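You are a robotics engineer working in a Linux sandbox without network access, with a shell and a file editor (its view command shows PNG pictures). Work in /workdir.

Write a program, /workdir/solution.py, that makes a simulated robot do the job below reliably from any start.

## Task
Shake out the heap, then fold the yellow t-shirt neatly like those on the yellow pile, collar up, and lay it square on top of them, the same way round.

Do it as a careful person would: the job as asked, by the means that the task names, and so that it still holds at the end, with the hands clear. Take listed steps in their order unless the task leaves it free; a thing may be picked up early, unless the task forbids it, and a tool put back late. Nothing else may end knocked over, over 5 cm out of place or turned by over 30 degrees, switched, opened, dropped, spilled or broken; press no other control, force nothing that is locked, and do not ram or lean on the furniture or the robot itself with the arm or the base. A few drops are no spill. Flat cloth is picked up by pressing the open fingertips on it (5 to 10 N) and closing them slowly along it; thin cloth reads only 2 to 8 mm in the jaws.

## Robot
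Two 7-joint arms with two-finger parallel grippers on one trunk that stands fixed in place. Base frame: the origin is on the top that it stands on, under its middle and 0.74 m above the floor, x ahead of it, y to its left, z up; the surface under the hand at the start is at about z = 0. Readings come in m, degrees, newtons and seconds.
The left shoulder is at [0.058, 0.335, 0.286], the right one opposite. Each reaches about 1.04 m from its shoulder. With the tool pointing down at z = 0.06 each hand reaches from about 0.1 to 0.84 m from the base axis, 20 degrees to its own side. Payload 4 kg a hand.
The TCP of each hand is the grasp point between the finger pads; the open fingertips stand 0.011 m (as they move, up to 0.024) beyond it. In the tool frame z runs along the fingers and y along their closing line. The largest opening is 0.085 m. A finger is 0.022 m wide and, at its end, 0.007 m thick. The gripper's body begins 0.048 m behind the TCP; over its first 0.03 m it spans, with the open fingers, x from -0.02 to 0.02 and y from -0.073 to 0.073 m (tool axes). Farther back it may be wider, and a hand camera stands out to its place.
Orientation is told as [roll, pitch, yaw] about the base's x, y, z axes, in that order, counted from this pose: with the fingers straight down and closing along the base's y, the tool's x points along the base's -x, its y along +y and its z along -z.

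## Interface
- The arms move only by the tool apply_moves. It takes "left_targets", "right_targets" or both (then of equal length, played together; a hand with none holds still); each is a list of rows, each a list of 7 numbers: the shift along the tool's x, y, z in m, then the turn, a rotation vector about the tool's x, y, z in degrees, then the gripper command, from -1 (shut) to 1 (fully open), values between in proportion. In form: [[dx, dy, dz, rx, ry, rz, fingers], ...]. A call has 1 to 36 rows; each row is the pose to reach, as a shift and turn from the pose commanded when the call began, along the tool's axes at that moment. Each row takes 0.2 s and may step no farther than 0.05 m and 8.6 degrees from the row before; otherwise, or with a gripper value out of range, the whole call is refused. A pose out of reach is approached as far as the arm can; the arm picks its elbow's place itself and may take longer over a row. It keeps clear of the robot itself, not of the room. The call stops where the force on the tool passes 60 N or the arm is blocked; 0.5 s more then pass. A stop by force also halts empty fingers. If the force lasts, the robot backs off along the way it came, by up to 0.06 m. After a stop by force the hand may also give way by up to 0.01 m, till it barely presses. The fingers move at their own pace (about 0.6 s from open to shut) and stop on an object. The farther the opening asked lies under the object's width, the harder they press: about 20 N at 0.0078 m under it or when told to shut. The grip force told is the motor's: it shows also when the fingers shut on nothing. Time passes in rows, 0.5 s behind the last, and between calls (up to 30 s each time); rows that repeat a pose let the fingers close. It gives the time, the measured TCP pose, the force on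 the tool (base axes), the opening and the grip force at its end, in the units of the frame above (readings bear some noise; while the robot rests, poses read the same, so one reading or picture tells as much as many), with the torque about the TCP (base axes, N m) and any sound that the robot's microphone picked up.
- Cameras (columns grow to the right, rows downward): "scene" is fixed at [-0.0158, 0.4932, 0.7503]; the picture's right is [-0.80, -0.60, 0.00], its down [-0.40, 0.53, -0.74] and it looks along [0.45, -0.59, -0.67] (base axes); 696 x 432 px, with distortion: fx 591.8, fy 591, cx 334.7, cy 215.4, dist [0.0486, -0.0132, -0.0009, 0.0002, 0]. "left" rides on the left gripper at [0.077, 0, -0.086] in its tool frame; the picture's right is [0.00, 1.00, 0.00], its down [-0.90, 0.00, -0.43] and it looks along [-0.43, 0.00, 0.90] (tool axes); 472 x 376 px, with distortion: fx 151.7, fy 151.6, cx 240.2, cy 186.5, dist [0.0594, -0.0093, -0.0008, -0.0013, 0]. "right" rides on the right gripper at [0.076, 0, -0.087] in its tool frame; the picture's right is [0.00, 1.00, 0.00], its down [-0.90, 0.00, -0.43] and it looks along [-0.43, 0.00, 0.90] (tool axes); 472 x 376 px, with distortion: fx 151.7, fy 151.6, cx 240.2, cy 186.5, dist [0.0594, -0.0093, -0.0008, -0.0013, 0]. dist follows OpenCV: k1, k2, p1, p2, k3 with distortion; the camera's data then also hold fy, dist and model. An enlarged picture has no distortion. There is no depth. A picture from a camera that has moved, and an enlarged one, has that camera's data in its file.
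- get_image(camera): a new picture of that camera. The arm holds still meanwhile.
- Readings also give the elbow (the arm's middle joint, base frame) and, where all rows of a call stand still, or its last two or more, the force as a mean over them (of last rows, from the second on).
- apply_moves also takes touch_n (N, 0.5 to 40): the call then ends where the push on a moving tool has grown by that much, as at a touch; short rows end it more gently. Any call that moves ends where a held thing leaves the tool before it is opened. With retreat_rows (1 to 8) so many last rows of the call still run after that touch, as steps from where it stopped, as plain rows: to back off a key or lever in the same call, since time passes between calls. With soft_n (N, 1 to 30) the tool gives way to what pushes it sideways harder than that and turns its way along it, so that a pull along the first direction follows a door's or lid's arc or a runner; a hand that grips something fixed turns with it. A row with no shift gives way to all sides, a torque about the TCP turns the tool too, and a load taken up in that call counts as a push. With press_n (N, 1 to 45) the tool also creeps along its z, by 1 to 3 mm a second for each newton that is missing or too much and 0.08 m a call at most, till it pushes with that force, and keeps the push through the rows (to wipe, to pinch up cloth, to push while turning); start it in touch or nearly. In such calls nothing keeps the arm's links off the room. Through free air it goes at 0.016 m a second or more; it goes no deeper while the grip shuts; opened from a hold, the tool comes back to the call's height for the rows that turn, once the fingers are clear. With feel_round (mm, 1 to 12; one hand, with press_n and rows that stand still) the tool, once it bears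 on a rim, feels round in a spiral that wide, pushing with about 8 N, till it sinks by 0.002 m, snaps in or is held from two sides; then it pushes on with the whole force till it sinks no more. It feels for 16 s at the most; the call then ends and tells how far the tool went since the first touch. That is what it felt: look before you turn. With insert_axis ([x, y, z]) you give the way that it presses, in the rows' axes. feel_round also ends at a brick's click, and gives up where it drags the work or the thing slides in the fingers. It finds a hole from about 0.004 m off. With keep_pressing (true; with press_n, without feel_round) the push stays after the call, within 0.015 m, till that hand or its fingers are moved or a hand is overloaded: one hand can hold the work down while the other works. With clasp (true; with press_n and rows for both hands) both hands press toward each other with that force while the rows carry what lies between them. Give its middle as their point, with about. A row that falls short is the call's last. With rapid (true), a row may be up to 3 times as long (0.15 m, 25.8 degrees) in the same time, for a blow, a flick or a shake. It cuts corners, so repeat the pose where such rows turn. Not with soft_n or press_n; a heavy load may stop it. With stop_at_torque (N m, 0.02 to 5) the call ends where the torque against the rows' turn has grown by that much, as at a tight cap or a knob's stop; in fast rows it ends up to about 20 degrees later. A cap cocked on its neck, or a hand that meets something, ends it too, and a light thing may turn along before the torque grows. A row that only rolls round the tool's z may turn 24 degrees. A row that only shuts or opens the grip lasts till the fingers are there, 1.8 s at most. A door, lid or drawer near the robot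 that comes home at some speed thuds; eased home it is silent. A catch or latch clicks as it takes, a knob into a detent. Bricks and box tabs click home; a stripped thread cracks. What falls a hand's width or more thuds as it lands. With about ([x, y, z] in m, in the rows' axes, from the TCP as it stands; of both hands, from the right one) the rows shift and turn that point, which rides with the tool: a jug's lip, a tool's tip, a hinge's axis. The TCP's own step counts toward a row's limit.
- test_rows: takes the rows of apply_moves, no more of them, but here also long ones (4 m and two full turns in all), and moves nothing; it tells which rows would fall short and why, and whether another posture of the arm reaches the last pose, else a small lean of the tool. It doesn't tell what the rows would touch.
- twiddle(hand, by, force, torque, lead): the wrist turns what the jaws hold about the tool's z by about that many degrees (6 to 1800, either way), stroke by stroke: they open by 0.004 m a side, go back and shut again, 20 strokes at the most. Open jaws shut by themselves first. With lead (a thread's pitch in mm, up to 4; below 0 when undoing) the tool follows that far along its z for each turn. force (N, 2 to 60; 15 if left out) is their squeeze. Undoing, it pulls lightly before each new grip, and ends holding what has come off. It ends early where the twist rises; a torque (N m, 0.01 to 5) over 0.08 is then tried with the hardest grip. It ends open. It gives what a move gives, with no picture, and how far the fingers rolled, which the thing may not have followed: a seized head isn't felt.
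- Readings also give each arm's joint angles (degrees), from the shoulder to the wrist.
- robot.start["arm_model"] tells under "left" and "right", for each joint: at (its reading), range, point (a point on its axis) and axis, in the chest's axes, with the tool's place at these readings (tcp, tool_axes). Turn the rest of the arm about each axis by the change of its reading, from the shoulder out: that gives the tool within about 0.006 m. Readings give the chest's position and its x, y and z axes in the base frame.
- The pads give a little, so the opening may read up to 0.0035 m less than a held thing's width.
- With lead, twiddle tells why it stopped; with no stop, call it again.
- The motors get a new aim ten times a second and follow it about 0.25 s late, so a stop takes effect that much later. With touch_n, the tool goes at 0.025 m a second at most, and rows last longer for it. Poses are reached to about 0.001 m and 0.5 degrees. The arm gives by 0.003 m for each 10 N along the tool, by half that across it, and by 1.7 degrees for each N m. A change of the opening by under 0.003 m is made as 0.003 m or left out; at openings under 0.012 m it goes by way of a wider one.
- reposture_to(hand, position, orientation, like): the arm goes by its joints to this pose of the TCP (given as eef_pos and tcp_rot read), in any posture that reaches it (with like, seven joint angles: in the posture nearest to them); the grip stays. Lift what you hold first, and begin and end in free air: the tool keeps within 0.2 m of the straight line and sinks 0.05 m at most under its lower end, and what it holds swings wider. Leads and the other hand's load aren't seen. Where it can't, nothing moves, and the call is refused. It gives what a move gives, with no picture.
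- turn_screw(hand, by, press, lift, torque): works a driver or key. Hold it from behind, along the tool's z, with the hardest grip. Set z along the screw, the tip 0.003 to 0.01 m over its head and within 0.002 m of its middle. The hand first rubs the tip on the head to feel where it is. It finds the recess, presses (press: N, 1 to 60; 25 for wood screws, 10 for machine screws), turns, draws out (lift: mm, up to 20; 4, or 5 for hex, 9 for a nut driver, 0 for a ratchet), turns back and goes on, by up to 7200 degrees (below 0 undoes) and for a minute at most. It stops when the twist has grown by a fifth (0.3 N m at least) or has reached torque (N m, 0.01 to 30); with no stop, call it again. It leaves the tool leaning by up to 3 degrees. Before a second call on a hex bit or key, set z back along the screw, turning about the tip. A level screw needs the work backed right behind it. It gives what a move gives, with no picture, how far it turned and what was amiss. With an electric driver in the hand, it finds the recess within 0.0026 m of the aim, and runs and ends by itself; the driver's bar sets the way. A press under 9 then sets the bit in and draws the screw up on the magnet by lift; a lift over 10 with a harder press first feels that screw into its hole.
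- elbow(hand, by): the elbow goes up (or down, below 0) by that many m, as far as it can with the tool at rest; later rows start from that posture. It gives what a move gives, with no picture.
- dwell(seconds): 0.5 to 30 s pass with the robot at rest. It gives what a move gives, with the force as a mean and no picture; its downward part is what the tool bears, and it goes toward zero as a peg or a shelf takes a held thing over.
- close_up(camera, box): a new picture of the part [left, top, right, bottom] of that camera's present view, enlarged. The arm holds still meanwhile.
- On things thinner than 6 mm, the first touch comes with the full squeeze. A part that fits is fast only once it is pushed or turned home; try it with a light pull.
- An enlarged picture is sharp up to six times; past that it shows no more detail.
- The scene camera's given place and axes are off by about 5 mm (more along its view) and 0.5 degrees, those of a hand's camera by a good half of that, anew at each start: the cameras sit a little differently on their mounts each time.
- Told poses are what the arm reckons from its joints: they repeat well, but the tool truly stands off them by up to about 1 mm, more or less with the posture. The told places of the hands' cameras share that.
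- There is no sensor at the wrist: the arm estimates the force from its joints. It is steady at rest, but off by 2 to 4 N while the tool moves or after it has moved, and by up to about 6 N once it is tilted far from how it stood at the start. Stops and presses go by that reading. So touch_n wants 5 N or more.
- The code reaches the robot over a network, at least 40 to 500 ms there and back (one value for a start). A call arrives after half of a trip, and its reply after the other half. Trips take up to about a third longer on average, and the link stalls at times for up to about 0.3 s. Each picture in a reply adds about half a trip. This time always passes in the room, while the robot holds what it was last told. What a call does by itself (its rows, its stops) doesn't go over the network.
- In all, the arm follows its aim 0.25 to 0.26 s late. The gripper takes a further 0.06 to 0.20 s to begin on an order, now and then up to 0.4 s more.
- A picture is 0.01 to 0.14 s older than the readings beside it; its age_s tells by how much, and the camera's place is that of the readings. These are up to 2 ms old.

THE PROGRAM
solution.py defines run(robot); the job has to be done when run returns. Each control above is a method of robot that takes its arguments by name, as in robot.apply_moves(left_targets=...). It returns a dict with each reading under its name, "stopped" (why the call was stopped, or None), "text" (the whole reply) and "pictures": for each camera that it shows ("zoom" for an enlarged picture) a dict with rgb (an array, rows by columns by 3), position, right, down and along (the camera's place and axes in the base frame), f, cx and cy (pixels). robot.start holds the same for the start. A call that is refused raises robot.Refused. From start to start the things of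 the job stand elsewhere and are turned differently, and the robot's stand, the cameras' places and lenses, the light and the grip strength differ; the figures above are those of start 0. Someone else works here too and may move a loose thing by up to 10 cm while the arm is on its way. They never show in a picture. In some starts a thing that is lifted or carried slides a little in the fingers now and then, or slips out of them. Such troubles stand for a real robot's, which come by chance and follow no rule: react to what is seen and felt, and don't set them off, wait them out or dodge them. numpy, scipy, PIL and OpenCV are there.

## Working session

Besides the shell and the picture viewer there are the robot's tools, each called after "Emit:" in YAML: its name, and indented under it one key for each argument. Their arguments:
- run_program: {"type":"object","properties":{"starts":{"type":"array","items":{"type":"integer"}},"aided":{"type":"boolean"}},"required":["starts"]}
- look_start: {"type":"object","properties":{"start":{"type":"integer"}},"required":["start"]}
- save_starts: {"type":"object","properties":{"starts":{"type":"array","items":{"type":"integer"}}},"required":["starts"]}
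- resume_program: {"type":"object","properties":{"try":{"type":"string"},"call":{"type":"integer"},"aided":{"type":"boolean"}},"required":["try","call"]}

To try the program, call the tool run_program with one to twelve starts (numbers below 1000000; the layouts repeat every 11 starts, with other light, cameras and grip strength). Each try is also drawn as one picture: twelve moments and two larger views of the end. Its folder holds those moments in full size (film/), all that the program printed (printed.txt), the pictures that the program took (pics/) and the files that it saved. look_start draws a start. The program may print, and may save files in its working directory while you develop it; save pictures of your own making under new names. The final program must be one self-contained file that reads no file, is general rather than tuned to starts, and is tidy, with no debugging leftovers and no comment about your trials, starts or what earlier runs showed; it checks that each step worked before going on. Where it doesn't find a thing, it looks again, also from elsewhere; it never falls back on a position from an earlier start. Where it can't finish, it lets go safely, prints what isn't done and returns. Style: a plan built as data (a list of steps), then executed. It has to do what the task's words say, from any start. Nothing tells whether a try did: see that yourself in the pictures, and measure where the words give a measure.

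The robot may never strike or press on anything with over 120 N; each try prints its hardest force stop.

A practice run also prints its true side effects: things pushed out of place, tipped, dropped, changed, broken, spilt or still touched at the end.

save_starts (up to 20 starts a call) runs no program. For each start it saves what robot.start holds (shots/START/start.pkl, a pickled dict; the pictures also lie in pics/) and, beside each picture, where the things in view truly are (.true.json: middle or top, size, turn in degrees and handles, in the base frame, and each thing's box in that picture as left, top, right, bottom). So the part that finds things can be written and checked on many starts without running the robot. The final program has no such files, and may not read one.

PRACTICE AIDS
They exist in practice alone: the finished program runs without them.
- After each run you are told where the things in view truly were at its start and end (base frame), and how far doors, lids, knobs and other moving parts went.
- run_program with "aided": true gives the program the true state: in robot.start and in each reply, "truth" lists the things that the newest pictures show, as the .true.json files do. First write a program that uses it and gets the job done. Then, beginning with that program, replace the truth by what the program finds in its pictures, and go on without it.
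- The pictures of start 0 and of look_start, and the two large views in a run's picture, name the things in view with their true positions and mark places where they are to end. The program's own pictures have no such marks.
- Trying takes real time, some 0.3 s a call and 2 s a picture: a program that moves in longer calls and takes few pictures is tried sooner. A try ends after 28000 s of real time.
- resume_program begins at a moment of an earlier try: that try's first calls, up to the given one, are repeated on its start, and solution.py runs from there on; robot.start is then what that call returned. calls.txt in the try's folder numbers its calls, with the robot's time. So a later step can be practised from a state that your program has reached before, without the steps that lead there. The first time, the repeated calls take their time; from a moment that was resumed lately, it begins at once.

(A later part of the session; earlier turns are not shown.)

View /workdir/tmp/c.png

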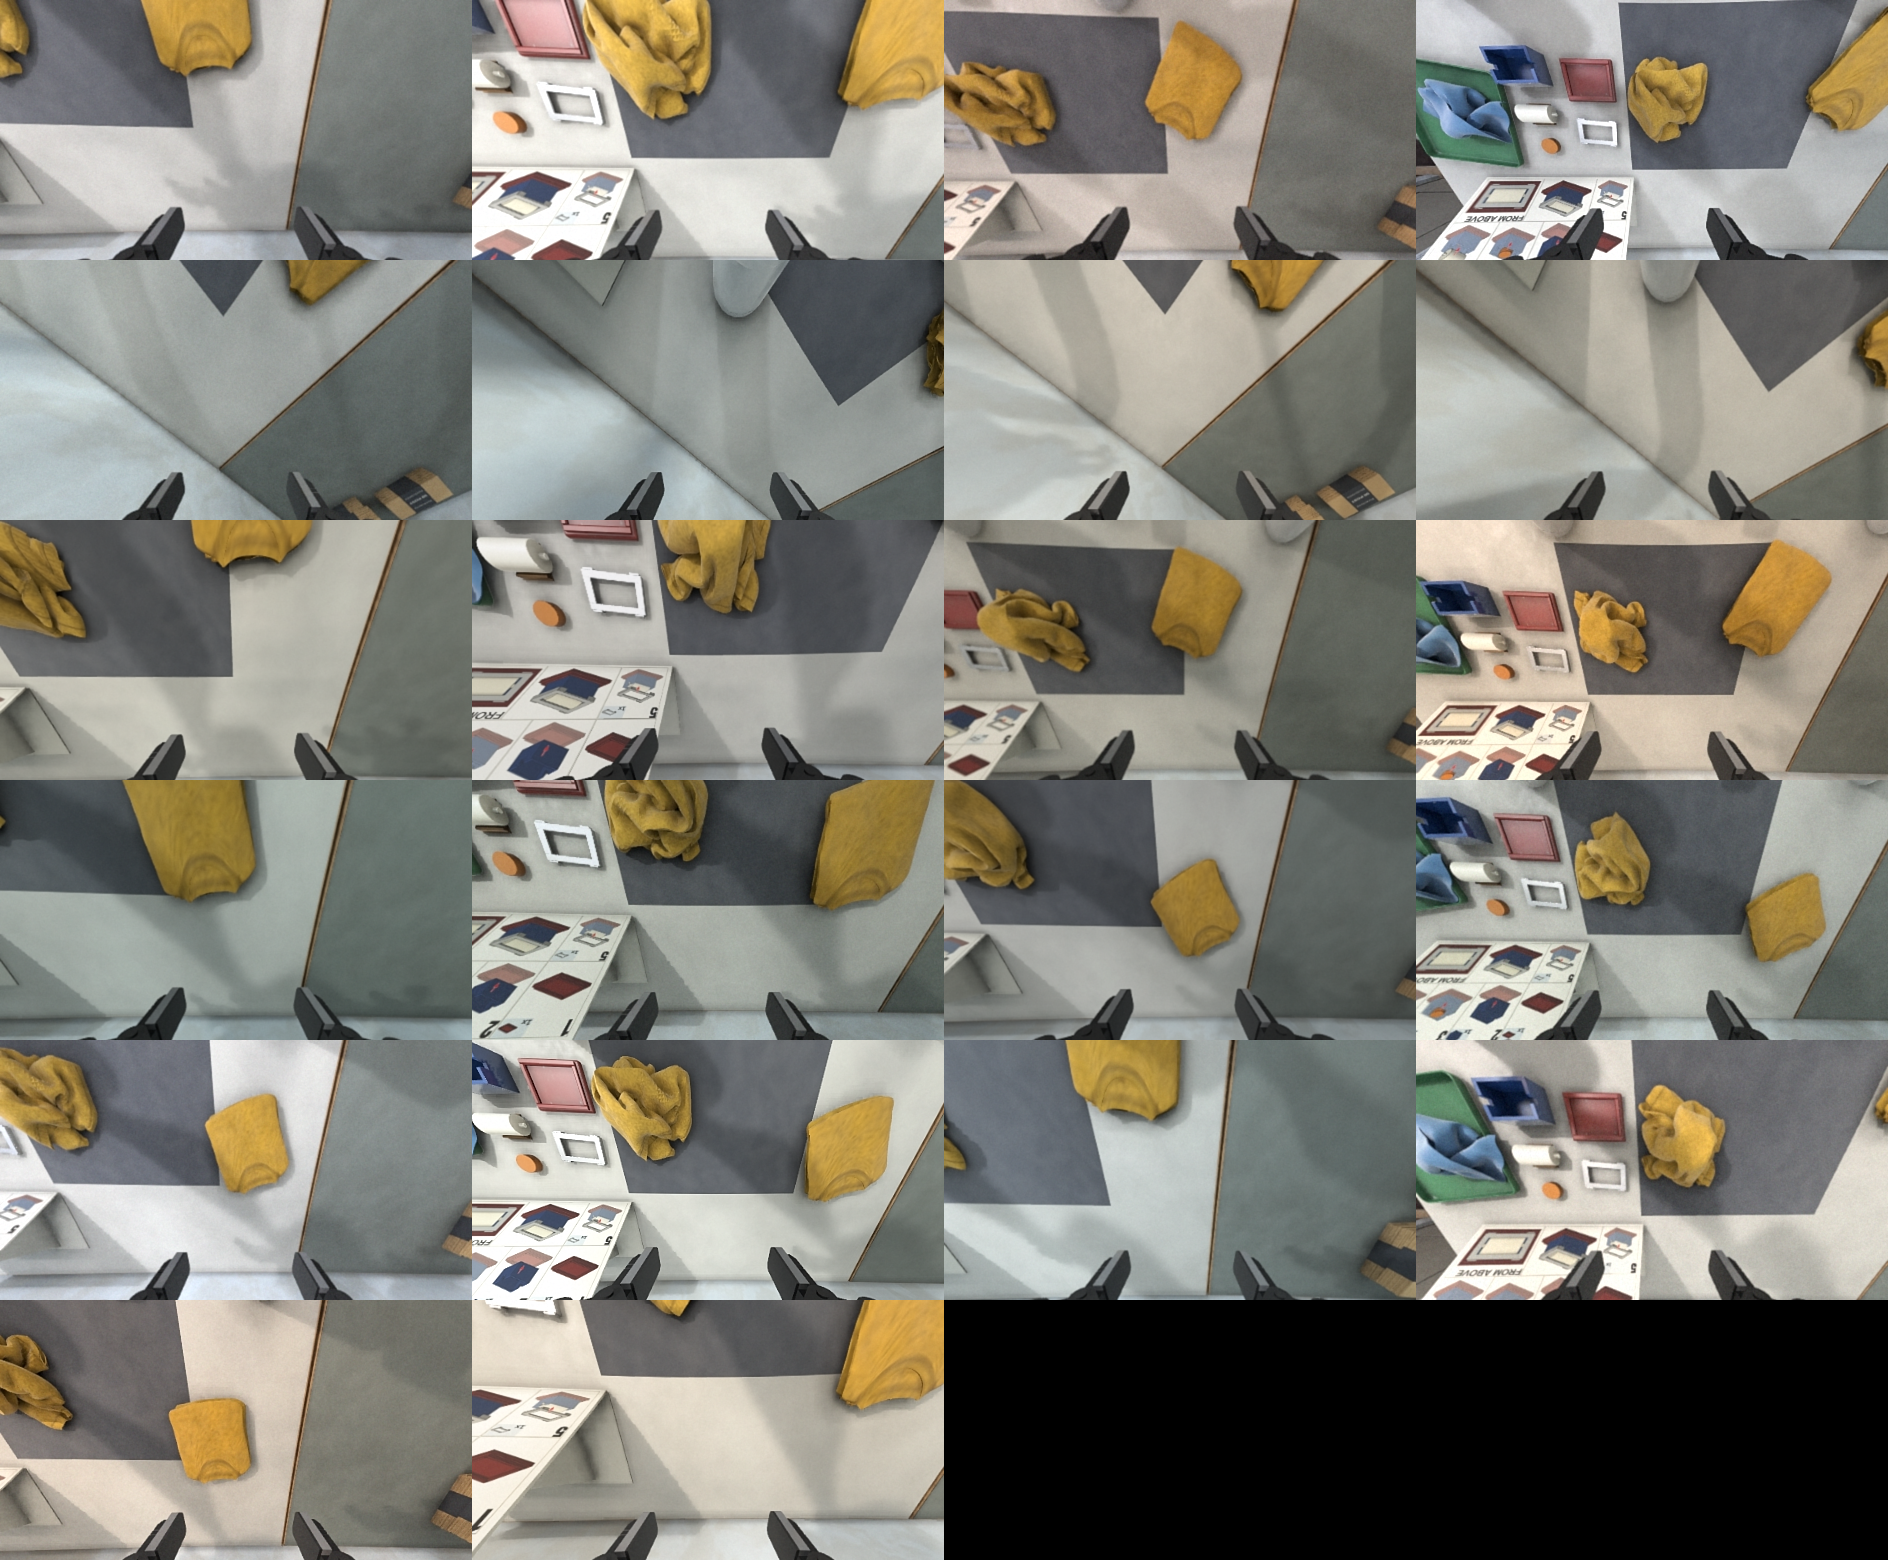

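```bash
cd /workdir; cat > solution.py <<'E'
import time, pickle
import numpy as np, cv2
from scipy.spatial.transform import Rotation as Rot, Slerp
R0=np.diag([-1.,1.,-1.])
def rpy(r,p,y): return Rot.from_euler('xyz',[r,p,y],degrees=True).as_matrix()@R0
class Rig:
    def __init__(s,robot):
        s.robot=robot; s.last=robot.start
        s.grip={'left':1.,'right':1.}
    def pose(s,h): return np.array(s.last[h+'_eef_pos']), rpy(*s.last[h+'_tcp_rot'])
    def move(s,step=0.045,turn=8,hold=0,**kw):
        goals={h:kw.pop(h) for h in ('left','right') if h in kw}
        n=1
        for h,(p,R,g) in goals.items():
            p0,Ra=s.pose(h)
            n=max(n,int(np.ceil(np.linalg.norm(np.array(p)-p0)/step)),int(np.ceil(np.degrees(Rot.from_matrix(Ra.T@R).magnitude())/turn)))
        args={}
        for h,(p,R,g) in goals.items():
            p0,Ra=s.pose(h); d=Ra.T@(np.array(p)-p0); rv=np.degrees(Rot.from_matrix(Ra.T@R).as_rotvec())
            rows=[[*(d*k/n),*(rv*k/n),g] for k in range(1,n+1)]
            rows+= [rows[-1]]*hold
            args[h+'_targets']=[[float(v) for v in r] for r in rows]
        t=time.time()
        s.last=s.robot.apply_moves(**args,**kw)
        print('move',n,'rows real',round(time.time()-t,1),'t',s.last['time_s'],s.last['stopped'],list(s.last.get('pictures',{})),[(s.last[h+'_eef_pos'],s.last[h+'_wrist_force'],s.last[h+'_gripper_width']) for h in goals])
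        return s.last
def run(robot):
    import os; print(os.getcwd(), os.listdir('.'), os.cpu_count())
    r=Rig(robot)
    print(robot.start['truth'])
    r.move(left=([0.25,0.2,0.3],rpy(0,25,0),1),right=([0.27,-0.25,0.3],rpy(0,25,0),1))
    print(r.last['text']); print(r.last.keys())
    for c in ('left','right'):
        t=time.time(); a=robot.get_image(camera=c); print(time.time()-t, a['text'], a.keys())
        t=time.time(); a=robot.close_up(camera=c,box=[170,120,310,250]); print(time.time()-t, a['text'], {k:(v.shape if k=='rgb' else v) for k,v in a['pictures']['zoom'].items()})
    t=time.time(); a=robot.close_up(camera='right',box=[0,0,472,376]); print(time.time()-t, {k:(v.shape if k=='rgb' else v) for k,v in a['pictures']['zoom'].items()})
    r.move(right=([0.27,-0.25,0.12],rpy(0,0,0),1))
    r.move(right=([0.27,-0.25,0.04],rpy(0,0,0),1))
    r.move(right=([0.27,-0.25,0.04],rpy(0,0,0),-1),hold=3)
    r.move(right=([0.27,-0.25,0.3],rpy(0,0,0),-1))
    r.move(right=([0.35,-0.1,0.55],rpy(0,0,0),-1),left=([0.35,0.3,0.35],rpy(-65,0,0)@Rot.from_euler('z',90,degrees=True).as_matrix(),1))
    for c in ('left','scene'):
        a=robot.get_image(camera=c); print(a['truth'])
    robot.close_up(camera='left',box=[100,0,372,300])
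    t=time.time();robot.dwell(seconds=3);print(time.time()-t)
E
```

```text
(no output)
```

Emit:
run_program:
  starts: [0]
  aided: true

```text
start 0: the program ran to its end; ended at 19 s after 15 calls; force stops 0; side effects: child tee is still touched; picture: runs/003_start0/film.png
truly, at the start (base frame, m): yellow t-shirt middle [0.273, -0.249, 0.03], its own corners (two of the hem, then the upper outer ends) [[0.254, -0.194, 0.002], [0.32, -0.184, 0.002], [0.353, -0.245, 0.002], [0.246, -0.274, 0.001]], the middle of its top edge [0.325, -0.247, 0.038], 21% lying open; folded yellow t-shirt middle [0.256, 0.16, 0.03], turned -82.0 degrees; steel collar middle [0.348, -0.42, 0.006], turned -94.0 degrees; folded yellow t-shirt middle [0.249, 0.167, 0.01], turned -85.0 degrees; moistener foot middle [0.238, -0.42, 0.008], turned -90.0 degrees
truly, at the end (base frame, m): yellow t-shirt middle [0.344, -0.112, 0.46], its own corners (two of the hem, then the upper outer ends) [[0.333, -0.096, 0.344], [0.374, -0.072, 0.416], [0.412, -0.099, 0.448], [0.378, -0.142, 0.323]], the middle of its top edge [0.389, -0.087, 0.515], 14% lying open; folded yellow t-shirt middle [0.256, 0.16, 0.03], turned -82.0 degrees; folded yellow t-shirt middle [0.249, 0.167, 0.01], turned -85.0 degrees
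'stopped', 'text', 'taken', 'truth', 'pictures'])
0.4049203395843506 2.92 times; it has an f, cx and cy of its own {'position': array([ 0.2362, -0.2496,  0.4125]), 'right': array([-1.e-04,  1.e+00, -3.e-03]), 'down': array([9.999e-01, 1.000e-04, 1.130e-02]), 'along': array([ 0.0113, -0.003 , -0.9999]), 'f': 443.3, 'cx': 236.1, 'cy': 192.2, 'age_s': 0.024, 'rgb': (376, 472, 3)}
0.42276811599731445 {'position': array([ 0.2363, -0.2496,  0.4125]), 'right': array([-3.0e-04,  1.0e+00, -3.1e-03]), 'down': array([1.00e+00, 3.00e-04, 1.13e-02]), 'along': array([ 0.0113, -0.0031, -0.9999]), 'f': 161.4, 'cx': 238.6, 'cy': 186.2, 'age_s': 0.024, 'rgb': (376, 472, 3)}
move 5 rows real 1.4 t 4.0 None [] [([0.2694, -0.2493, 0.1199], [0.2, 1.3, -0.5], 0.0853)]
move 2 rows real 5.6 t 8.2 None [] [([0.2715, -0.2495, 0.0404], [0.9, 0.9, -1.1], 0.0853)]
move 1 rows real 9.5 t 9.6 None [] [([0.2704, -0.2505, 0.0399], [-1.9, 0.0, 1.4], 0.034)]
move 6 rows real 14.1 t 11.3 None [] [([0.2655, -0.2518, 0.2994], [0.0, 1.0, -2.1], 0.0127)]
move 15 rows real 21.2 t 15.1 None [] [([0.343, 0.2939, 0.3468], [-1.3, -1.9, 1.2], 0.0853), ([0.3429, -0.1116, 0.5309], [1.2, 1.4, 0.3], 0.0127)]
[{'name': 'yellow t-shirt', 'centre': [0.344, -0.112, 0.461], 'corners': [[0.431, -0.124, 0.461], [0.396, -0.059, 0.459], [0.273, -0.05, 0.428], [0.285, -0.144, 0.475]], 'top_z': 0.555, 'own_corners': [[0.331, -0.097, 0.345], [0.374, -0.072, 0.416], [0.411, -0.098, 0.449], [0.377, -0.142, 0.323]], 'lies_open': 0.14, 'neck': [0.389, -0.087, 0.516]}, {'name': 'folded yellow t-shirt', 'centre': [0.256, 0.16, 0.03], 'size': [0.18, 0.199, 0.02], 'yaw': -82.0, 'tilt': 0, 'foot_top_z': [0.02, 0.041]}, {'name': 'folded yellow t-shirt', 'centre': [0.249, 0.167, 0.01], 'size': [0.18, 0.199, 0.02], 'yaw': -85.0, 'tilt': 0, 'foot_top_z':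 [-0.002, 0.022]}]
[{'name': 'yellow t-shirt', 'centre': [0.344, -0.112, 0.461], 'corners': [[0.432, -0.125, 0.461], [0.397, -0.06, 0.459], [0.274, -0.048, 0.428], [0.285, -0.144, 0.475]], 'top_z': 0.555, 'own_corners': [[0.332, -0.097, 0.345], [0.374, -0.071, 0.416], [0.412, -0.099, 0.449], [0.378, -0.144, 0.323]], 'lies_open': 0.14, 'neck': [0.389, -0.087, 0.516]}, {'name': 'folded yellow t-shirt', 'centre': [0.256, 0.16, 0.03], 'size': [0.18, 0.199, 0.02], 'yaw': -82.0, 'tilt': 0, 'foot_top_z': [0.02, 0.041]}, {'name': 'folded yellow t-shirt', 'centre': [0.249, 0.167, 0.01], 'size': [0.18, 0.199, 0.02], 'yaw': -85.0, 'tilt': 0, 'foot_top_z': [-0.002, 0.022]}]
12.457023620605469
```

```bash
cd /workdir; ls -R runs/003_start0; head -c 3500 runs/003_start0/printed.txt; cat runs/003_start0/calls.txt
```

```text
runs/003_start0:
calls.txt
film
film.png
pics
printed.txt
solution.py

runs/003_start0/film:
00_0s.png
01_0s.png
02_8s.png
03_8s.png
04_8s.png
05_15s.png
06_15s.png
07_15s.png
08_15s.png
09_15s.png
10_19s.png
11_19s.png

runs/003_start0/pics:
000_left.json
000_left.png
000_right.json
000_right.png
000_scene.json
000_scene.png
002_left.json
002_left.png
003_zoom.json
003_zoom.png
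004_right.json
004_right.png
005_zoom.json
005_zoom.png
006_zoom.json
006_zoom.png
014_left.json
014_left.png
015_scene.json
015_scene.png
016_zoom.json
016_zoom.png
/workdir/runs/003_start0 ['.link', 'solution.py', 'printed.txt', 'pics'] 2
[{'name': 'yellow t-shirt', 'centre': [0.273, -0.249, 0.03], 'corners': [[0.348, -0.292, 0.016], [0.357, -0.204, 0.004], [0.211, -0.156, 0.002], [0.212, -0.31, 0.005]], 'top_z': 0.098, 'own_corners': [[0.254, -0.194, 0.002], [0.32, -0.184, 0.002], [0.353, -0.245, 0.002], [0.246, -0.274, 0.001]], 'lies_open': 0.21, 'neck': [0.325, -0.247, 0.038]}, {'name': 'folded yellow t-shirt', 'centre': [0.256, 0.16, 0.03], 'size': [0.18, 0.199, 0.02], 'yaw': -82.0, 'tilt': 0, 'foot_top_z': [0.02, 0.041]}, {'name': 'steel collar', 'centre': [0.348, -0.42, 0.006], 'size': [0.098, 0.063, 0.011], 'yaw': -94.0, 'tilt': 0, 'foot_top_z': [0.0, 0.011]}, {'name': 'folded yellow t-shirt', 'centre': [0.249, 0.167, 0.01], 'size': [0.18, 0.199, 0.02], 'yaw': -85.0, 'tilt': 0, 'foot_top_z': [-0.002, 0.022]}, {'name': 'moistener foot', 'centre': [0.238, -0.42, 0.008], 'size': [0.112, 0.08, 0.016], 'yaw': -90.0, 'tilt': 0, 'foot_top_z': [0.0, 0.016]}]
move 6 rows real 1.5 t 1.8 None [] [([0.2497, 0.1999, 0.3003], [0.5, 0.0, -0.2], 0.0853), ([0.2697, -0.2498, 0.3004], [-1.2, 1.5, -0.3], 0.0853)]
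time_s: 1.8
left_eef_pos: [0.2497, 0.1999, 0.3003]
left_tcp_rot: [0.0, 24.8, -0.1]
left_wrist_force: [0.5, 0.0, -0.2]
left_wrist_torque: [0.01, 0.08, -0.06]
left_gripper_width: 0.0853
left_grasp_force: 0.1
left_joint angles: [-35.2, 24.9, -79.3, 103.7, 6.7, 89.4, 132.2]
left_elbow: [0.1937, 0.4381, 0.6701]
right_eef_pos: [0.2697, -0.2498, 0.3004]
right_tcp_rot: [-0.1, 24.7, -0.1]
right_wrist_force: [-1.2, 1.5, -0.3]
right_wrist_torque: [-0.18, -0.13, 0.08]
right_gripper_width: 0.0853
right_grasp_force: 0.0
right_joint angles: [-18.8, 10.9, -37.7, 103.7, -1.5, 91.0, 160.4]
right_elbow: [0.1301, -0.3611, 0.6999]
left joints allow a turn about the tool's z of: [110.0, -330.0]
right joints allow a turn about the tool's z of: [340.0, -100.0]
chest position: [0.0001, -0.0, 0.2859]
chest axes: [[1.0, 0.0, 0.0], [0.0, 1.0, 0.0], [0.0, 0.0, 1.0]]
dict_keys(['stopped', 'text', 'time_s', 'left_eef_pos', 'left_tcp_rot', 'left_wrist_force', 'left_wrist_torque', 'left_gripper_width', 'left_grasp_force', 'left_joint angles', 'left_elbow', 'right_eef_pos', 'right_tcp_rot', 'right_wrist_force', 'right_wrist_torque', 'right_gripper_width', 'right_grasp_force', 'right_joint angles', 'right_elbow', "left joints allow a turn about the tool's z of", "right joints allow a turn about the tool's z of", 'chest position', 'chest axes', 'truth', 'pictures'])
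0.6968371868133545 taken dict_keys(['stopped', 'text', 'taken', 'truth', 'pictures'])
0.48596644401550293 2.92 times; it has an f, cx and cy of its own {'position': array([0.2176, 0.2   , 0.4113]), 'right': array([ 2.3e-03,  1.0e+00, -5.0e-04]), 'down': array([ 1.    , -0.0023,  0.0105]), 'along': array([ 1.05e-02, -5.00e-04, -1.00e+00]), 'f': 443.3, 'cx': 236.1, 'cy': 192.2, 'age_s': 0.028, 'rgb': (376, 472, 3)}
0.6997220516204834 taken dict_keys(['stopped', 'text', 'taken', 'truth', 'pictures'])
0.4049203395843506 2.92 times; it has an f, cx and cy of its own {'position': array([ 0.2362, -0.2496,  0.4125]), 'right': array([-1.e-04,  1.e+00, -3.e-03]), 'down': array([9.999e-01, 1.000e-04, 1.130e-02]), 'along': array([ 0.0113, -0.003 , -0.9999]), 'f': 443.3, 'cx': 236.1, 'cy': 192.2, 'age_s': 0.024, 'rgb': (376, 472, 3)}
0.42276811599731445 {'position': array([ 0.2363, -0.2496,  0.4125]), 'right': array([-3.0e-04,  1.0e+00, -3.1e-03]), 'down': array([1.00e+00, 3.00e-04, 1.131 1.8 s apply_moves
2 1.9 s get_image
3 2.0 s close_up
4 2.1 s get_image
5 2.2 s close_up
6 2.3 s close_up
7 4.0 s apply_moves
8 8.2 s apply_moves
9 9.6 s apply_moves
10 11.3 s apply_moves
11 15.1 s apply_moves
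12 15.1 s get_image
13 15.2 s get_image
14 15.3 s close_up
15 18.9 s dwell
```

View /workdir/runs/003_start0/film.png

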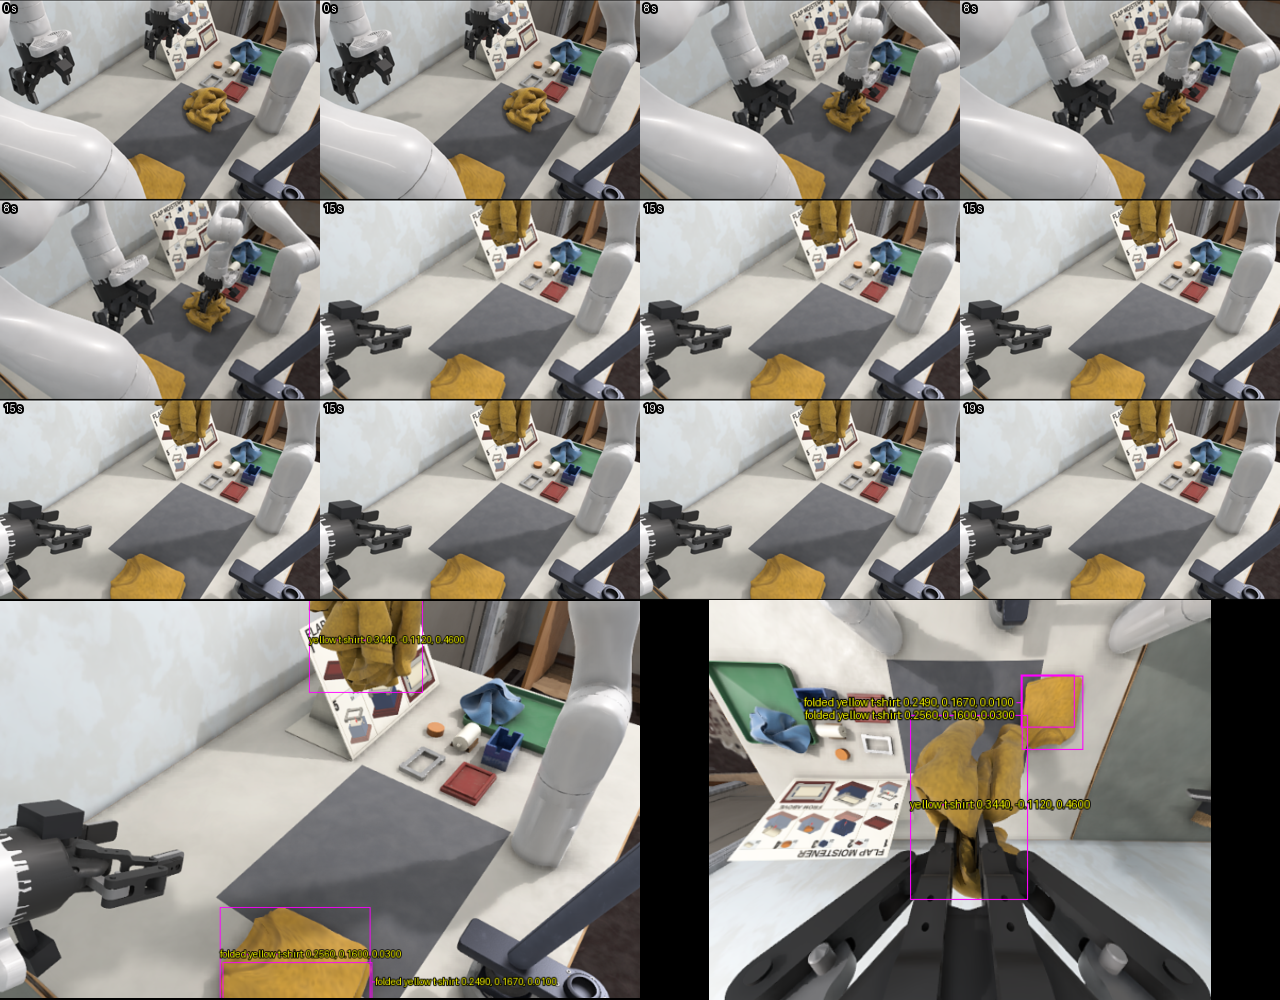

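```bash
cd /workdir; cat > tools.py <<'E'
import sys, cv2, numpy as np, glob
def montage(files,out,cols=3,scale=1.0,label=True):
    ims=[cv2.imread(f) if isinstance(f,str) else f for f in files]
    ims=[cv2.resize(i,None,fx=scale,fy=scale,interpolation=cv2.INTER_AREA if scale<1 else cv2.INTER_CUBIC) for i in ims]
    H=max(i.shape[0] for i in ims); W=max(i.shape[1] for i in ims)
    rows=(len(ims)+cols-1)//cols
    g=np.zeros((rows*H,min(cols,len(ims))*W,3),np.uint8)
    for k,i in enumerate(ims):
        y,x=k//cols*H,k%cols*W
        g[y:y+i.shape[0],x:x+i.shape[1]]=i
        if label and isinstance(files[k],str):
            p=files[k].split('/'); t=p[-1][:-4]
            if label=='run': t=[q for q in p if 'start' in q][0]+' '+t
            cv2.putText(g,t,(x+3,y+13),0,0.45,(0,0,0),3); cv2.putText(g,t,(x+3,y+13),0,0.45,(255,255,255),1)
    cv2.imwrite(out,g)
if __name__=='__main__':
    out,cols,scale=sys.argv[1],int(sys.argv[2]),float(sys.argv[3])
    fs=sys.argv[4:]
    montage(fs,out,cols,scale,'run' if len({f.split('/')[1] for f in fs})>1 and fs[0].startswith('runs') else True)
E
cd /workdir; python3 tools.py tmp/a.png 3 1 runs/003_start0/pics/{002_left,003_zoom,005_zoom,006_zoom,014_left,016_zoom}.png
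```

```text
(no output)
```

View /workdir/tmp/a.png

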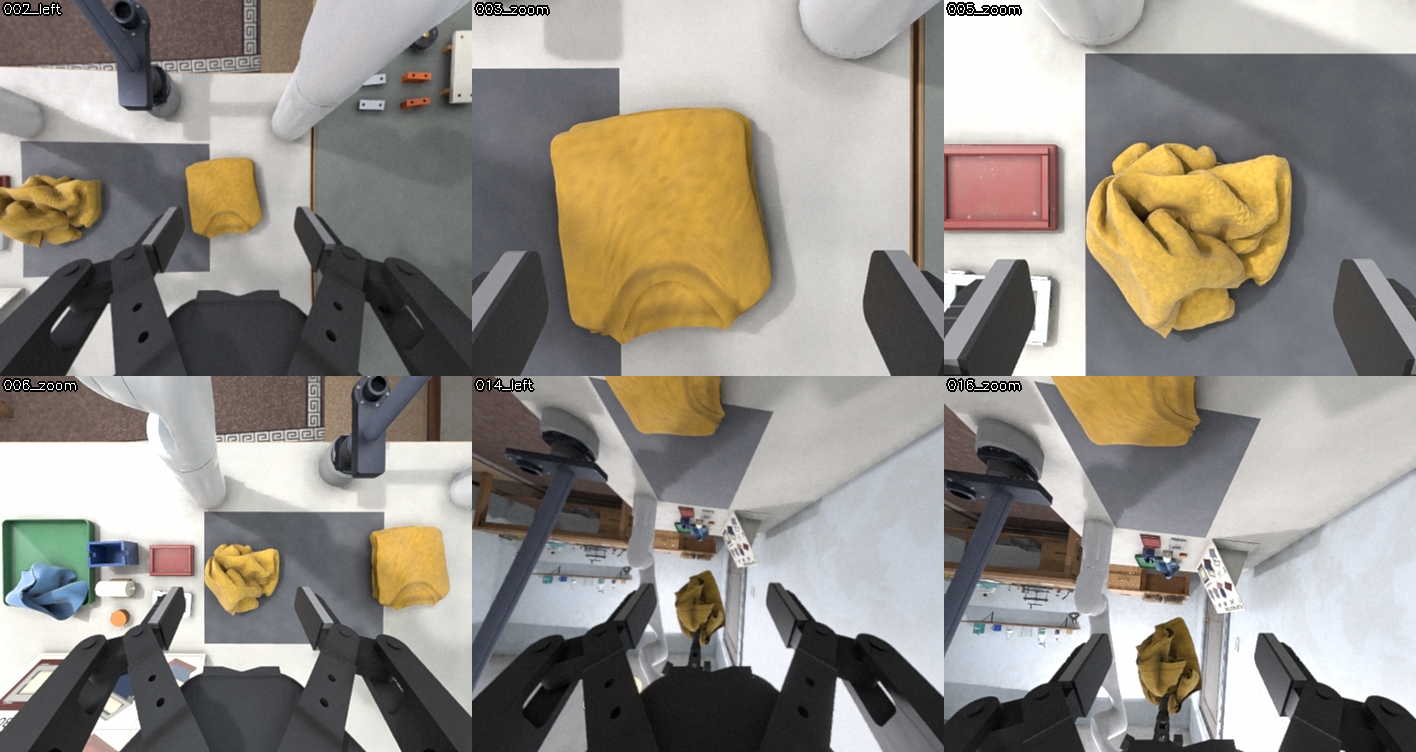

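```bash
cd /workdir; which gcc g++ cc clang tcc rustc go; python3 -c "import numba" ; python3 -c "import torch"; python3 -c "import matplotlib"; python3 -c "import sklearn"; python3 -c "import skimage"; lscpu | head -20; python3 - <<'E'
s=open('solution.py').read()
s=s[:s.index('def run(robot)')]
open('rig0.py','w').write(s)
s+='''
def run(robot):
    r=Rig(robot)
    print('T0',time.time())
    r.move(left=([0.35,0.3,0.42],rpy(0,20,0),1),right=([0.35,-0.2,0.42],rpy(0,20,0),1))
    for c in ('left','right','scene'): robot.get_image(camera=c)
    r.move(left=([0.2,0.35,0.42],rpy(0,25,0),1),right=([0.2,-0.15,0.42],rpy(0,35,0),1))
    for c in ('left','right'): robot.get_image(camera=c)
    r.move(left=([0.4,0.35,0.42],rpy(0,-10,0),1),right=([0.35,-0.1,0.42],rpy(0,-10,0),1))
    for c in ('left','right'): robot.get_image(camera=c)
    r.move(left=([0.3,0.3,0.42],rpy(0,70,0),1),right=([0.3,-0.1,0.42],rpy(0,70,0),1))
    for c in ('left','right'): robot.get_image(camera=c)
    print('T1',time.time())
'''
open('solution.py','w').write(s)
E
```

```text
which: no gcc in (/usr/local/sbin:/usr/local/bin:/usr/sbin:/usr/bin:/sbin:/bin)
which: no g++ in (/usr/local/sbin:/usr/local/bin:/usr/sbin:/usr/bin:/sbin:/bin)
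which: no cc in (/usr/local/sbin:/usr/local/bin:/usr/sbin:/usr/bin:/sbin:/bin)
which: no clang in (/usr/local/sbin:/usr/local/bin:/usr/sbin:/usr/bin:/sbin:/bin)
which: no tcc in (/usr/local/sbin:/usr/local/bin:/usr/sbin:/usr/bin:/sbin:/bin)
which: no rustc in (/usr/local/sbin:/usr/local/bin:/usr/sbin:/usr/bin:/sbin:/bin)
which: no go in (/usr/local/sbin:/usr/local/bin:/usr/sbin:/usr/bin:/sbin:/bin)
Traceback (most recent call last):
  File "<string>", line 1, in <module>
    import numba
ModuleNotFoundError: No module named 'numba'
Traceback (most recent call last):
  File "<string>", line 1, in <module>
    import torch
ModuleNotFoundError: No module named 'torch'
Traceback (most recent call last):
  File "<string>", line 1, in <module>
    import matplotlib
ModuleNotFoundError: No module named 'matplotlib'
Traceback (most recent call last):
  File "<string>", line 1, in <module>
    import sklearn
ModuleNotFoundError: No module named 'sklearn'
Traceback (most recent call last):
  File "<string>", line 1, in <module>
    import skimage
ModuleNotFoundError: No module named 'skimage'
bash: lscpu: command not found
```

Emit:
run_program:
  starts: [0,1,2,3,7,9]
  aided: true

```text
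start 0: the program ran to its end; ended at 8 s after 13 calls; force stops 0; side effects: none; picture: runs/004_start0/film.png
truly, at the start (base frame, m): yellow t-shirt middle [0.273, -0.249, 0.03], its own corners (two of the hem, then the upper outer ends) [[0.254, -0.194, 0.002], [0.32, -0.184, 0.002], [0.353, -0.245, 0.002], [0.246, -0.274, 0.001]], the middle of its top edge [0.325, -0.247, 0.038], 21% lying open; folded yellow t-shirt middle [0.256, 0.16, 0.03], turned -82.0 degrees; steel collar middle [0.348, -0.42, 0.006], turned -94.0 degrees; folded yellow t-shirt middle [0.249, 0.167, 0.01], turned -85.0 degrees; moistener foot middle [0.238, -0.42, 0.008], turned -90.0 degrees
truly, at the end (base frame, m): yellow t-shirt middle [0.273, -0.249, 0.03], its own corners (two of the hem, then the upper outer ends) [[0.254, -0.194, 0.002], [0.32, -0.184, 0.002], [0.353, -0.245, 0.002], [0.246, -0.274, 0.001]], the middle of its top edge [0.325, -0.247, 0.038], 21% lying open; folded yellow t-shirt middle [0.256, 0.16, 0.03], turned -82.0 degrees
T0 1798209634.2679856
move 5 rows real 0.8 t 1.7 None [] [([0.35, 0.2999, 0.4199], [-0.8, -0.9, 0.8], 0.0853), ([0.3498, -0.2004, 0.4203], [-0.3, 2.3, -0.2], 0.0853)]
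move 4 rows real 1.0 t 3.5 None [] [([0.1999, 0.3495, 0.4213], [-0.4, -0.3, 0.0], 0.0853), ([0.1994, -0.1497, 0.4197], [-2.8, -1.4, 0.0], 0.0853)]
move 6 rows real 1.0 t 5.4 None [] [([0.4, 0.3493, 0.4192], [1.7, 0.3, 0.5], 0.0853), ([0.3505, -0.0996, 0.42], [-0.9, -0.2, -0.2], 0.0853)]
move 10 rows real 1.4 t 7.5 None [] [([0.3573, 0.3283, 0.419], [0.7, -2.0, -0.2], 0.0853), ([0.3254, -0.0994, 0.42], [-1.0, -2.0, -0.5], 0.0853)]
T1 1798209645.16758

start 1: the program ran to its end; ended at 14 s after 13 calls; force stops 0; side effects: none; picture: runs/004_start1/film.png
truly, at the start (base frame, m): yellow t-shirt middle [0.273, 0.051, 0.03], its own corners (two of the hem, then the upper outer ends) [[0.254, 0.106, 0.002], [0.32, 0.116, 0.002], [0.353, 0.055, 0.002], [0.246, 0.026, 0.001]], the middle of its top edge [0.325, 0.053, 0.038], 21% lying open; folded yellow t-shirt middle [0.244, 0.489, 0.03], turned -119.0 degrees; folded yellow t-shirt middle [0.236, 0.497, 0.01], turned -122.0 degrees; steel collar middle [0.348, -0.12, 0.006], turned -94.0 degrees; moistener foot middle [0.238, -0.12, 0.008], turned -90.0 degrees; moistener leaflet middle [0.572, -0.245, 0.133], turned -90.0 degrees; white roller middle [0.306, -0.25, 0.022], turned 1.0 degrees; felt wick middle [0.383, -0.25, 0.009], turned -90.0 degrees; roller chock middle [0.308, -0.25, 0.006], turned -90.0 degrees
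truly, at the end (base frame, m): yellow t-shirt middle [0.273, 0.051, 0.03], its own corners (two of the hem, then the upper outer ends) [[0.254, 0.106, 0.002], [0.32, 0.116, 0.002], [0.353, 0.055, 0.002], [0.246, 0.026, 0.001]], the middle of its top edge [0.325, 0.053, 0.038], 21% lying open; steel collar middle [0.348, -0.12, 0.006], turned -94.0 degrees; moistener foot middle [0.238, -0.12, 0.008], turned -90.0 degrees; white roller middle [0.306, -0.25, 0.022], turned 1.0 degrees; folded yellow t-shirt middle [0.244, 0.489, 0.03], turned -119.0 degrees; blue well middle [0.223, -0.25, 0.026], turned -87.0 degrees; moistener leaflet middle [0.572, -0.245, 0.133], turned -90.0 degrees; felt wick middle [0.383, -0.25, 0.009], turned -90.0 degrees; roller chock middle [0.308, -0.25, 0.006], turned -90.0 degrees
T0 1798209632.2667484
move 6 rows real 1.3 t 2.8 None [] [([0.3499, 0.2998, 0.4204], [-0.3, -0.9, 0.0], 0.0853), ([0.3505, -0.199, 0.4205], [1.3, -0.5, 0.1], 0.0853)]
move 4 rows real 1.9 t 7.0 None [] [([0.2, 0.3504, 0.4194], [-0.7, 1.1, -1.9], 0.0853), ([0.1989, -0.1499, 0.4197], [2.3, 0.3, 0.0], 0.0853)]
move 6 rows real 1.8 t 10.2 None [] [([0.4, 0.3495, 0.419], [-3.4, -0.7, 2.1], 0.0853), ([0.351, -0.1011, 0.4185], [-0.1, -0.7, -0.3], 0.0853)]
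move 10 rows real 1.7 t 13.4 None [] [([0.358, 0.3289, 0.4203], [-0.9, 0.9, -0.9], 0.0853), ([0.3252, -0.1005, 0.4193], [0.1, -0.3, -0.3], 0.0853)]
T1 1798209646.0470908

start 2: the program ran to its end; ended at 8 s after 13 calls; force stops 0; side effects: none; picture: runs/004_start2/film.png
truly, at the start (base frame, m): yellow t-shirt middle [-0.108, -0.232, 0.035], its own corners (two of the hem, then the upper outer ends) [[-0.156, -0.31, 0.015], [-0.088, -0.26, 0.002], [-0.008, -0.234, 0.001], [-0.2, -0.197, 0.004]], the middle of its top edge [-0.077, -0.143, 0.004], 22% lying open
truly, at the end (base frame, m): yellow t-shirt middle [-0.108, -0.232, 0.035], its own corners (two of the hem, then the upper outer ends) [[-0.156, -0.31, 0.015], [-0.088, -0.26, 0.002], [-0.008, -0.234, 0.001], [-0.2, -0.197, 0.004]], the middle of its top edge [-0.077, -0.143, 0.004], 22% lying open
T0 1798209626.928943
move 9 rows real 1.5 t 2.7 None [] [([0.3493, 0.3, 0.4199], [0.3, -0.4, -0.5], 0.0853), ([0.3495, -0.1999, 0.4199], [-0.5, -2.5, 0.9], 0.0853)]
move 4 rows real 0.5 t 3.8 None [] [([0.3123, 0.3127, 0.4203], [0.8, -0.5, -1.1], 0.0853), ([0.3396, -0.1974, 0.4181], [0.4, -2.7, -1.2], 0.0853)]
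move 4 rows real 1.3 t 6.1 None [] [([0.4006, 0.3495, 0.4192], [-1.1, 0.8, -0.5], 0.0853), ([0.3506, -0.1001, 0.4202], [0.2, -2.9, -0.3], 0.0853)]
move 11 rows real 1.0 t 7.7 None [] [([0.3733, 0.3355, 0.4194], [0.7, -0.1, 0.4], 0.0853), ([0.3386, -0.1002, 0.4192], [-0.8, -1.5, -0.9], 0.0853)]
T1 1798209636.8136153

start 3: the program ran to its end; ended at 12 s after 13 calls; force stops 0; side effects: none; picture: runs/004_start3/film.png
truly, at the start (base frame, m): yellow t-shirt middle [-0.097, -0.229, 0.03], its own corners (two of the hem, then the upper outer ends) [[-0.124, -0.281, 0.002], [-0.177, -0.242, 0.002], [-0.156, -0.176, 0.002], [-0.061, -0.231, 0.001]], the middle of its top edge [-0.135, -0.194, 0.038], 20% lying open
truly, at the end (base frame, m): yellow t-shirt middle [-0.097, -0.229, 0.03], its own corners (two of the hem, then the upper outer ends) [[-0.124, -0.281, 0.002], [-0.177, -0.242, 0.002], [-0.156, -0.176, 0.002], [-0.061, -0.231, 0.001]], the middle of its top edge [-0.135, -0.194, 0.038], 20% lying open
T0 1798209635.9891672
move 9 rows real 2.5 t 2.6 None [] [([0.3491, 0.3, 0.4201], [0.8, -1.7, -1.4], 0.0851), ([0.3502, -0.1997, 0.4207], [-0.2, 0.2, -1.2], 0.0851)]
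move 4 rows real 1.7 t 6.6 None [] [([0.2002, 0.3502, 0.4199], [0.8, -0.3, -0.7], 0.0851), ([0.1998, -0.1502, 0.4205], [3.1, 0.4, -1.2], 0.0851)]
move 6 rows real 1.2 t 9.1 None [] [([0.4006, 0.3493, 0.4205], [-1.5, 0.6, 1.0], 0.0851), ([0.3501, -0.1009, 0.4198], [-1.5, 0.4, 0.9], 0.0851)]
move 10 rows real 2.0 t 11.8 None [] [([0.3576, 0.3278, 0.4202], [0.9, 0.8, -0.4], 0.0851), ([0.3248, -0.0996, 0.4197], [2.2, 1.4, -2.0], 0.0851)]
T1 1798209650.1676676

start 7: the program ran to its end; ended at 12 s after 13 calls; force stops 0; side effects: none; picture: runs/004_start7/film.png
truly, at the start (base frame, m): yellow t-shirt middle [0.243, -0.181, 0.03], its own corners (two of the hem, then the upper outer ends) [[0.262, -0.237, 0.002], [0.196, -0.246, 0.002], [0.163, -0.185, 0.002], [0.27, -0.156, 0.001]], the middle of its top edge [0.191, -0.183, 0.038], 20% lying open; folded yellow t-shirt middle [0.373, 0.265, 0.03], turned -59.0 degrees; folded yellow t-shirt middle [0.364, 0.265, 0.01], turned -62.0 degrees
truly, at the end (base frame, m): yellow t-shirt middle [0.243, -0.181, 0.03], its own corners (two of the hem, then the upper outer ends) [[0.262, -0.237, 0.002], [0.196, -0.246, 0.002], [0.163, -0.185, 0.002], [0.27, -0.156, 0.001]], the middle of its top edge [0.191, -0.183, 0.038], 20% lying open; folded yellow t-shirt middle [0.373, 0.265, 0.03], turned -59.0 degrees; folded yellow t-shirt middle [0.364, 0.265, 0.01], turned -62.0 degrees
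T0 1798209633.1063633
move 3 rows real 0.8 t 1.3 None [] [([0.3494, 0.3008, 0.4205], [-0.1, -2.6, 1.8], 0.0853), ([0.3506, -0.1996, 0.4205], [0.1, -1.0, 0.7], 0.0853)]
move 4 rows real 2.1 t 5.4 None [] [([0.2002, 0.3505, 0.4196], [2.5, 0.0, 1.6], 0.0853), ([0.1994, -0.1498, 0.4192], [-0.9, 0.4, -0.7], 0.0853)]
move 6 rows real 1.1 t 7.9 None [] [([0.4006, 0.3493, 0.4207], [-1.2, -4.1, 0.1], 0.0853), ([0.3494, -0.099, 0.4212], [-0.4, 1.8, 0.4], 0.0853)]
move 10 rows real 1.8 t 10.7 None [] [([0.3575, 0.3285, 0.4193], [-0.1, -0.4, 2.7], 0.0853), ([0.3251, -0.0997, 0.4197], [-2.7, -0.4, -0.8], 0.0853)]
T1 1798209646.8341498

start 9: the program ran to its end; ended at 11 s after 13 calls; force stops 0; side effects: none; picture: runs/004_start9/film.png
truly, at the start (base frame, m): yellow t-shirt middle [0.288, 0.059, 0.035], its own corners (two of the hem, then the upper outer ends) [[0.309, -0.03, 0.015], [0.322, 0.054, 0.002], [0.36, 0.129, 0.001], [0.198, 0.02, 0.004]], the middle of its top edge [0.247, 0.145, 0.004], 22% lying open; steel collar middle [0.348, -0.12, 0.006], turned -94.0 degrees; moistener foot middle [0.238, -0.12, 0.008], turned -90.0 degrees; folded yellow t-shirt middle [0.176, 0.514, 0.03], turned -96.0 degrees; folded yellow t-shirt middle [0.17, 0.519, 0.01], turned -99.0 degrees; moistener leaflet middle [0.572, -0.245, 0.133], turned -90.0 degrees; white roller middle [0.306, -0.25, 0.022], turned 1.0 degrees; felt wick middle [0.383, -0.25, 0.009], turned -90.0 degrees; roller chock middle [0.308, -0.25, 0.006], turned -90.0 degrees; blue well middle [0.223, -0.25, 0.026], turned -87.0 degrees
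truly, at the end (base frame, m): yellow t-shirt middle [0.288, 0.059, 0.035], its own corners (two of the hem, then the upper outer ends) [[0.309, -0.03, 0.015], [0.322, 0.054, 0.002], [0.36, 0.129, 0.001], [0.198, 0.02, 0.004]], the middle of its top edge [0.247, 0.145, 0.004], 22% lying open; steel collar middle [0.348, -0.12, 0.006], turned -94.0 degrees; moistener foot middle [0.238, -0.12, 0.008], turned -90.0 degrees; white roller middle [0.306, -0.25, 0.022], turned 1.0 degrees; moistener leaflet middle [0.572, -0.245, 0.133], turned -90.0 degrees; blue well middle [0.223, -0.25, 0.026], turned -87.0 degrees; felt wick middle [0.383, -0.25, 0.009], turned -90.0 degrees; roller chock middle [0.308, -0.25, 0.006], turned -90.0 degrees
T0 1798209636.2117715
move 8 rows real 2.5 t 2.7 None [] [([0.3496, 0.3, 0.4205], [-0.6, 1.6, -1.4], 0.0851), ([0.3499, -0.2, 0.4202], [-2.2, 2.3, 0.5], 0.0851)]
move 4 rows real 3.0 t 6.2 None [] [([0.2001, 0.3501, 0.4196], [0.3, 0.0, -2.3], 0.0851), ([0.1997, -0.1488, 0.4202], [-1.0, 1.5, 0.8], 0.0851)]
move 6 rows real 2.2 t 8.4 None [] [([0.3997, 0.3514, 0.4195], [-1.6, 2.1, 1.1], 0.0851), ([0.3504, -0.1003, 0.4205], [-0.8, -1.0, -0.1], 0.0851)]
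move 10 rows real 2.4 t 11.0 None [] [([0.3577, 0.3293, 0.4196], [-1.1, 2.1, -2.9], 0.0851), ([0.3258, -0.1013, 0.4196], [-2.2, 2.2, 1.1], 0.0851)]
T1 1798209652.4984138
```

```bash
cd /workdir; cat >> tools.py <<'E'
E
cat > geo.py <<'E'
import json, cv2, numpy as np
def load(f):
    c=json.load(open(f[:-4]+'.json')); c['rgb']=cv2.imread(f)[...,::-1].copy()
    for k in ('position','right','down','along'): c[k]=np.array(c[k])
    return c
def project(c,P):
    d=P-c['position']; z=d@c['along']; zz=np.maximum(z,1e-3)
    x=d@c['right']/zz; y=d@c['down']/zz
    r2=x*x+y*y
    if 'dist' in c:
        k1,k2,p1,p2,_=c['dist']; r2c=np.minimum(r2,4.5); k=1+k1*r2c+k2*r2c*r2c
        x,y=x*k+2*p1*x*y+p2*(r2+2*x*x), y*k+p1*(r2+2*y*y)+2*p2*x*y
    u=c['f']*x+c['cx']; v=c.get('fy',c['f'])*y+c['cy']
    bad=(z<0.01)|(r2>4.5)
    return np.where(bad,-99,u),np.where(bad,-99,v)
def ortho(c,x0,x1,y0,y1,res,z=0.):
    xs=np.arange(x1,x0,-res); ys=np.arange(y1,y0,-res)
    X,Y=np.meshgrid(xs,ys,indexing='ij')
    u,v=project(c,np.stack([X,Y,np.full_like(X,z)],-1))
    im=cv2.remap(c['rgb'],u.astype('f4'),v.astype('f4'),cv2.INTER_LINEAR)
    H,W=c['rgb'].shape[:2]
    return im,(u>=0)&(u<W-1)&(v>=0)&(v<H-1),u,v
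E
python3 - <<'E'
from geo import *
import glob, tools
out=[]
for s in [0,1,2,3,7,9]:
    st=[]
    for f in sorted(glob.glob(f'runs/004_start{s}/pics/*_[lr]*.png')):
        c=load(f); im,ok,u,v=ortho(c,-0.45,0.95,-0.75,0.95,0.003)
        ok&=(v<200)|((v<285)&(abs(u-240)<50))
        im=im.astype('f4'); im[~ok]=np.nan; st.append(im)
    m=np.nan_to_num(np.nanmedian(np.array(st),0)).astype('u1')[...,::-1].copy()
    for x in np.arange(-0.4,0.95,0.1):
        for y in np.arange(-0.7,0.95,0.1):
            cv2.circle(m,(int((0.95-y)/0.003),int((0.95-x)/0.003)),1,(0,0,255),-1)
    for x,y in [(0,0),(0.06,0.33),(0.06,-0.33)]: cv2.circle(m,(int((0.95-y)/0.003),int((0.95-x)/0.003)),16,(255,0,0),1)
    cv2.putText(m,str(s),(5,20),0,0.7,(0,255,0),2)
    out.append(m)
tools.montage(out,'tmp/a.png',3)
E
```

```text
<stdin>:10: RuntimeWarning: All-NaN slice encountered
```

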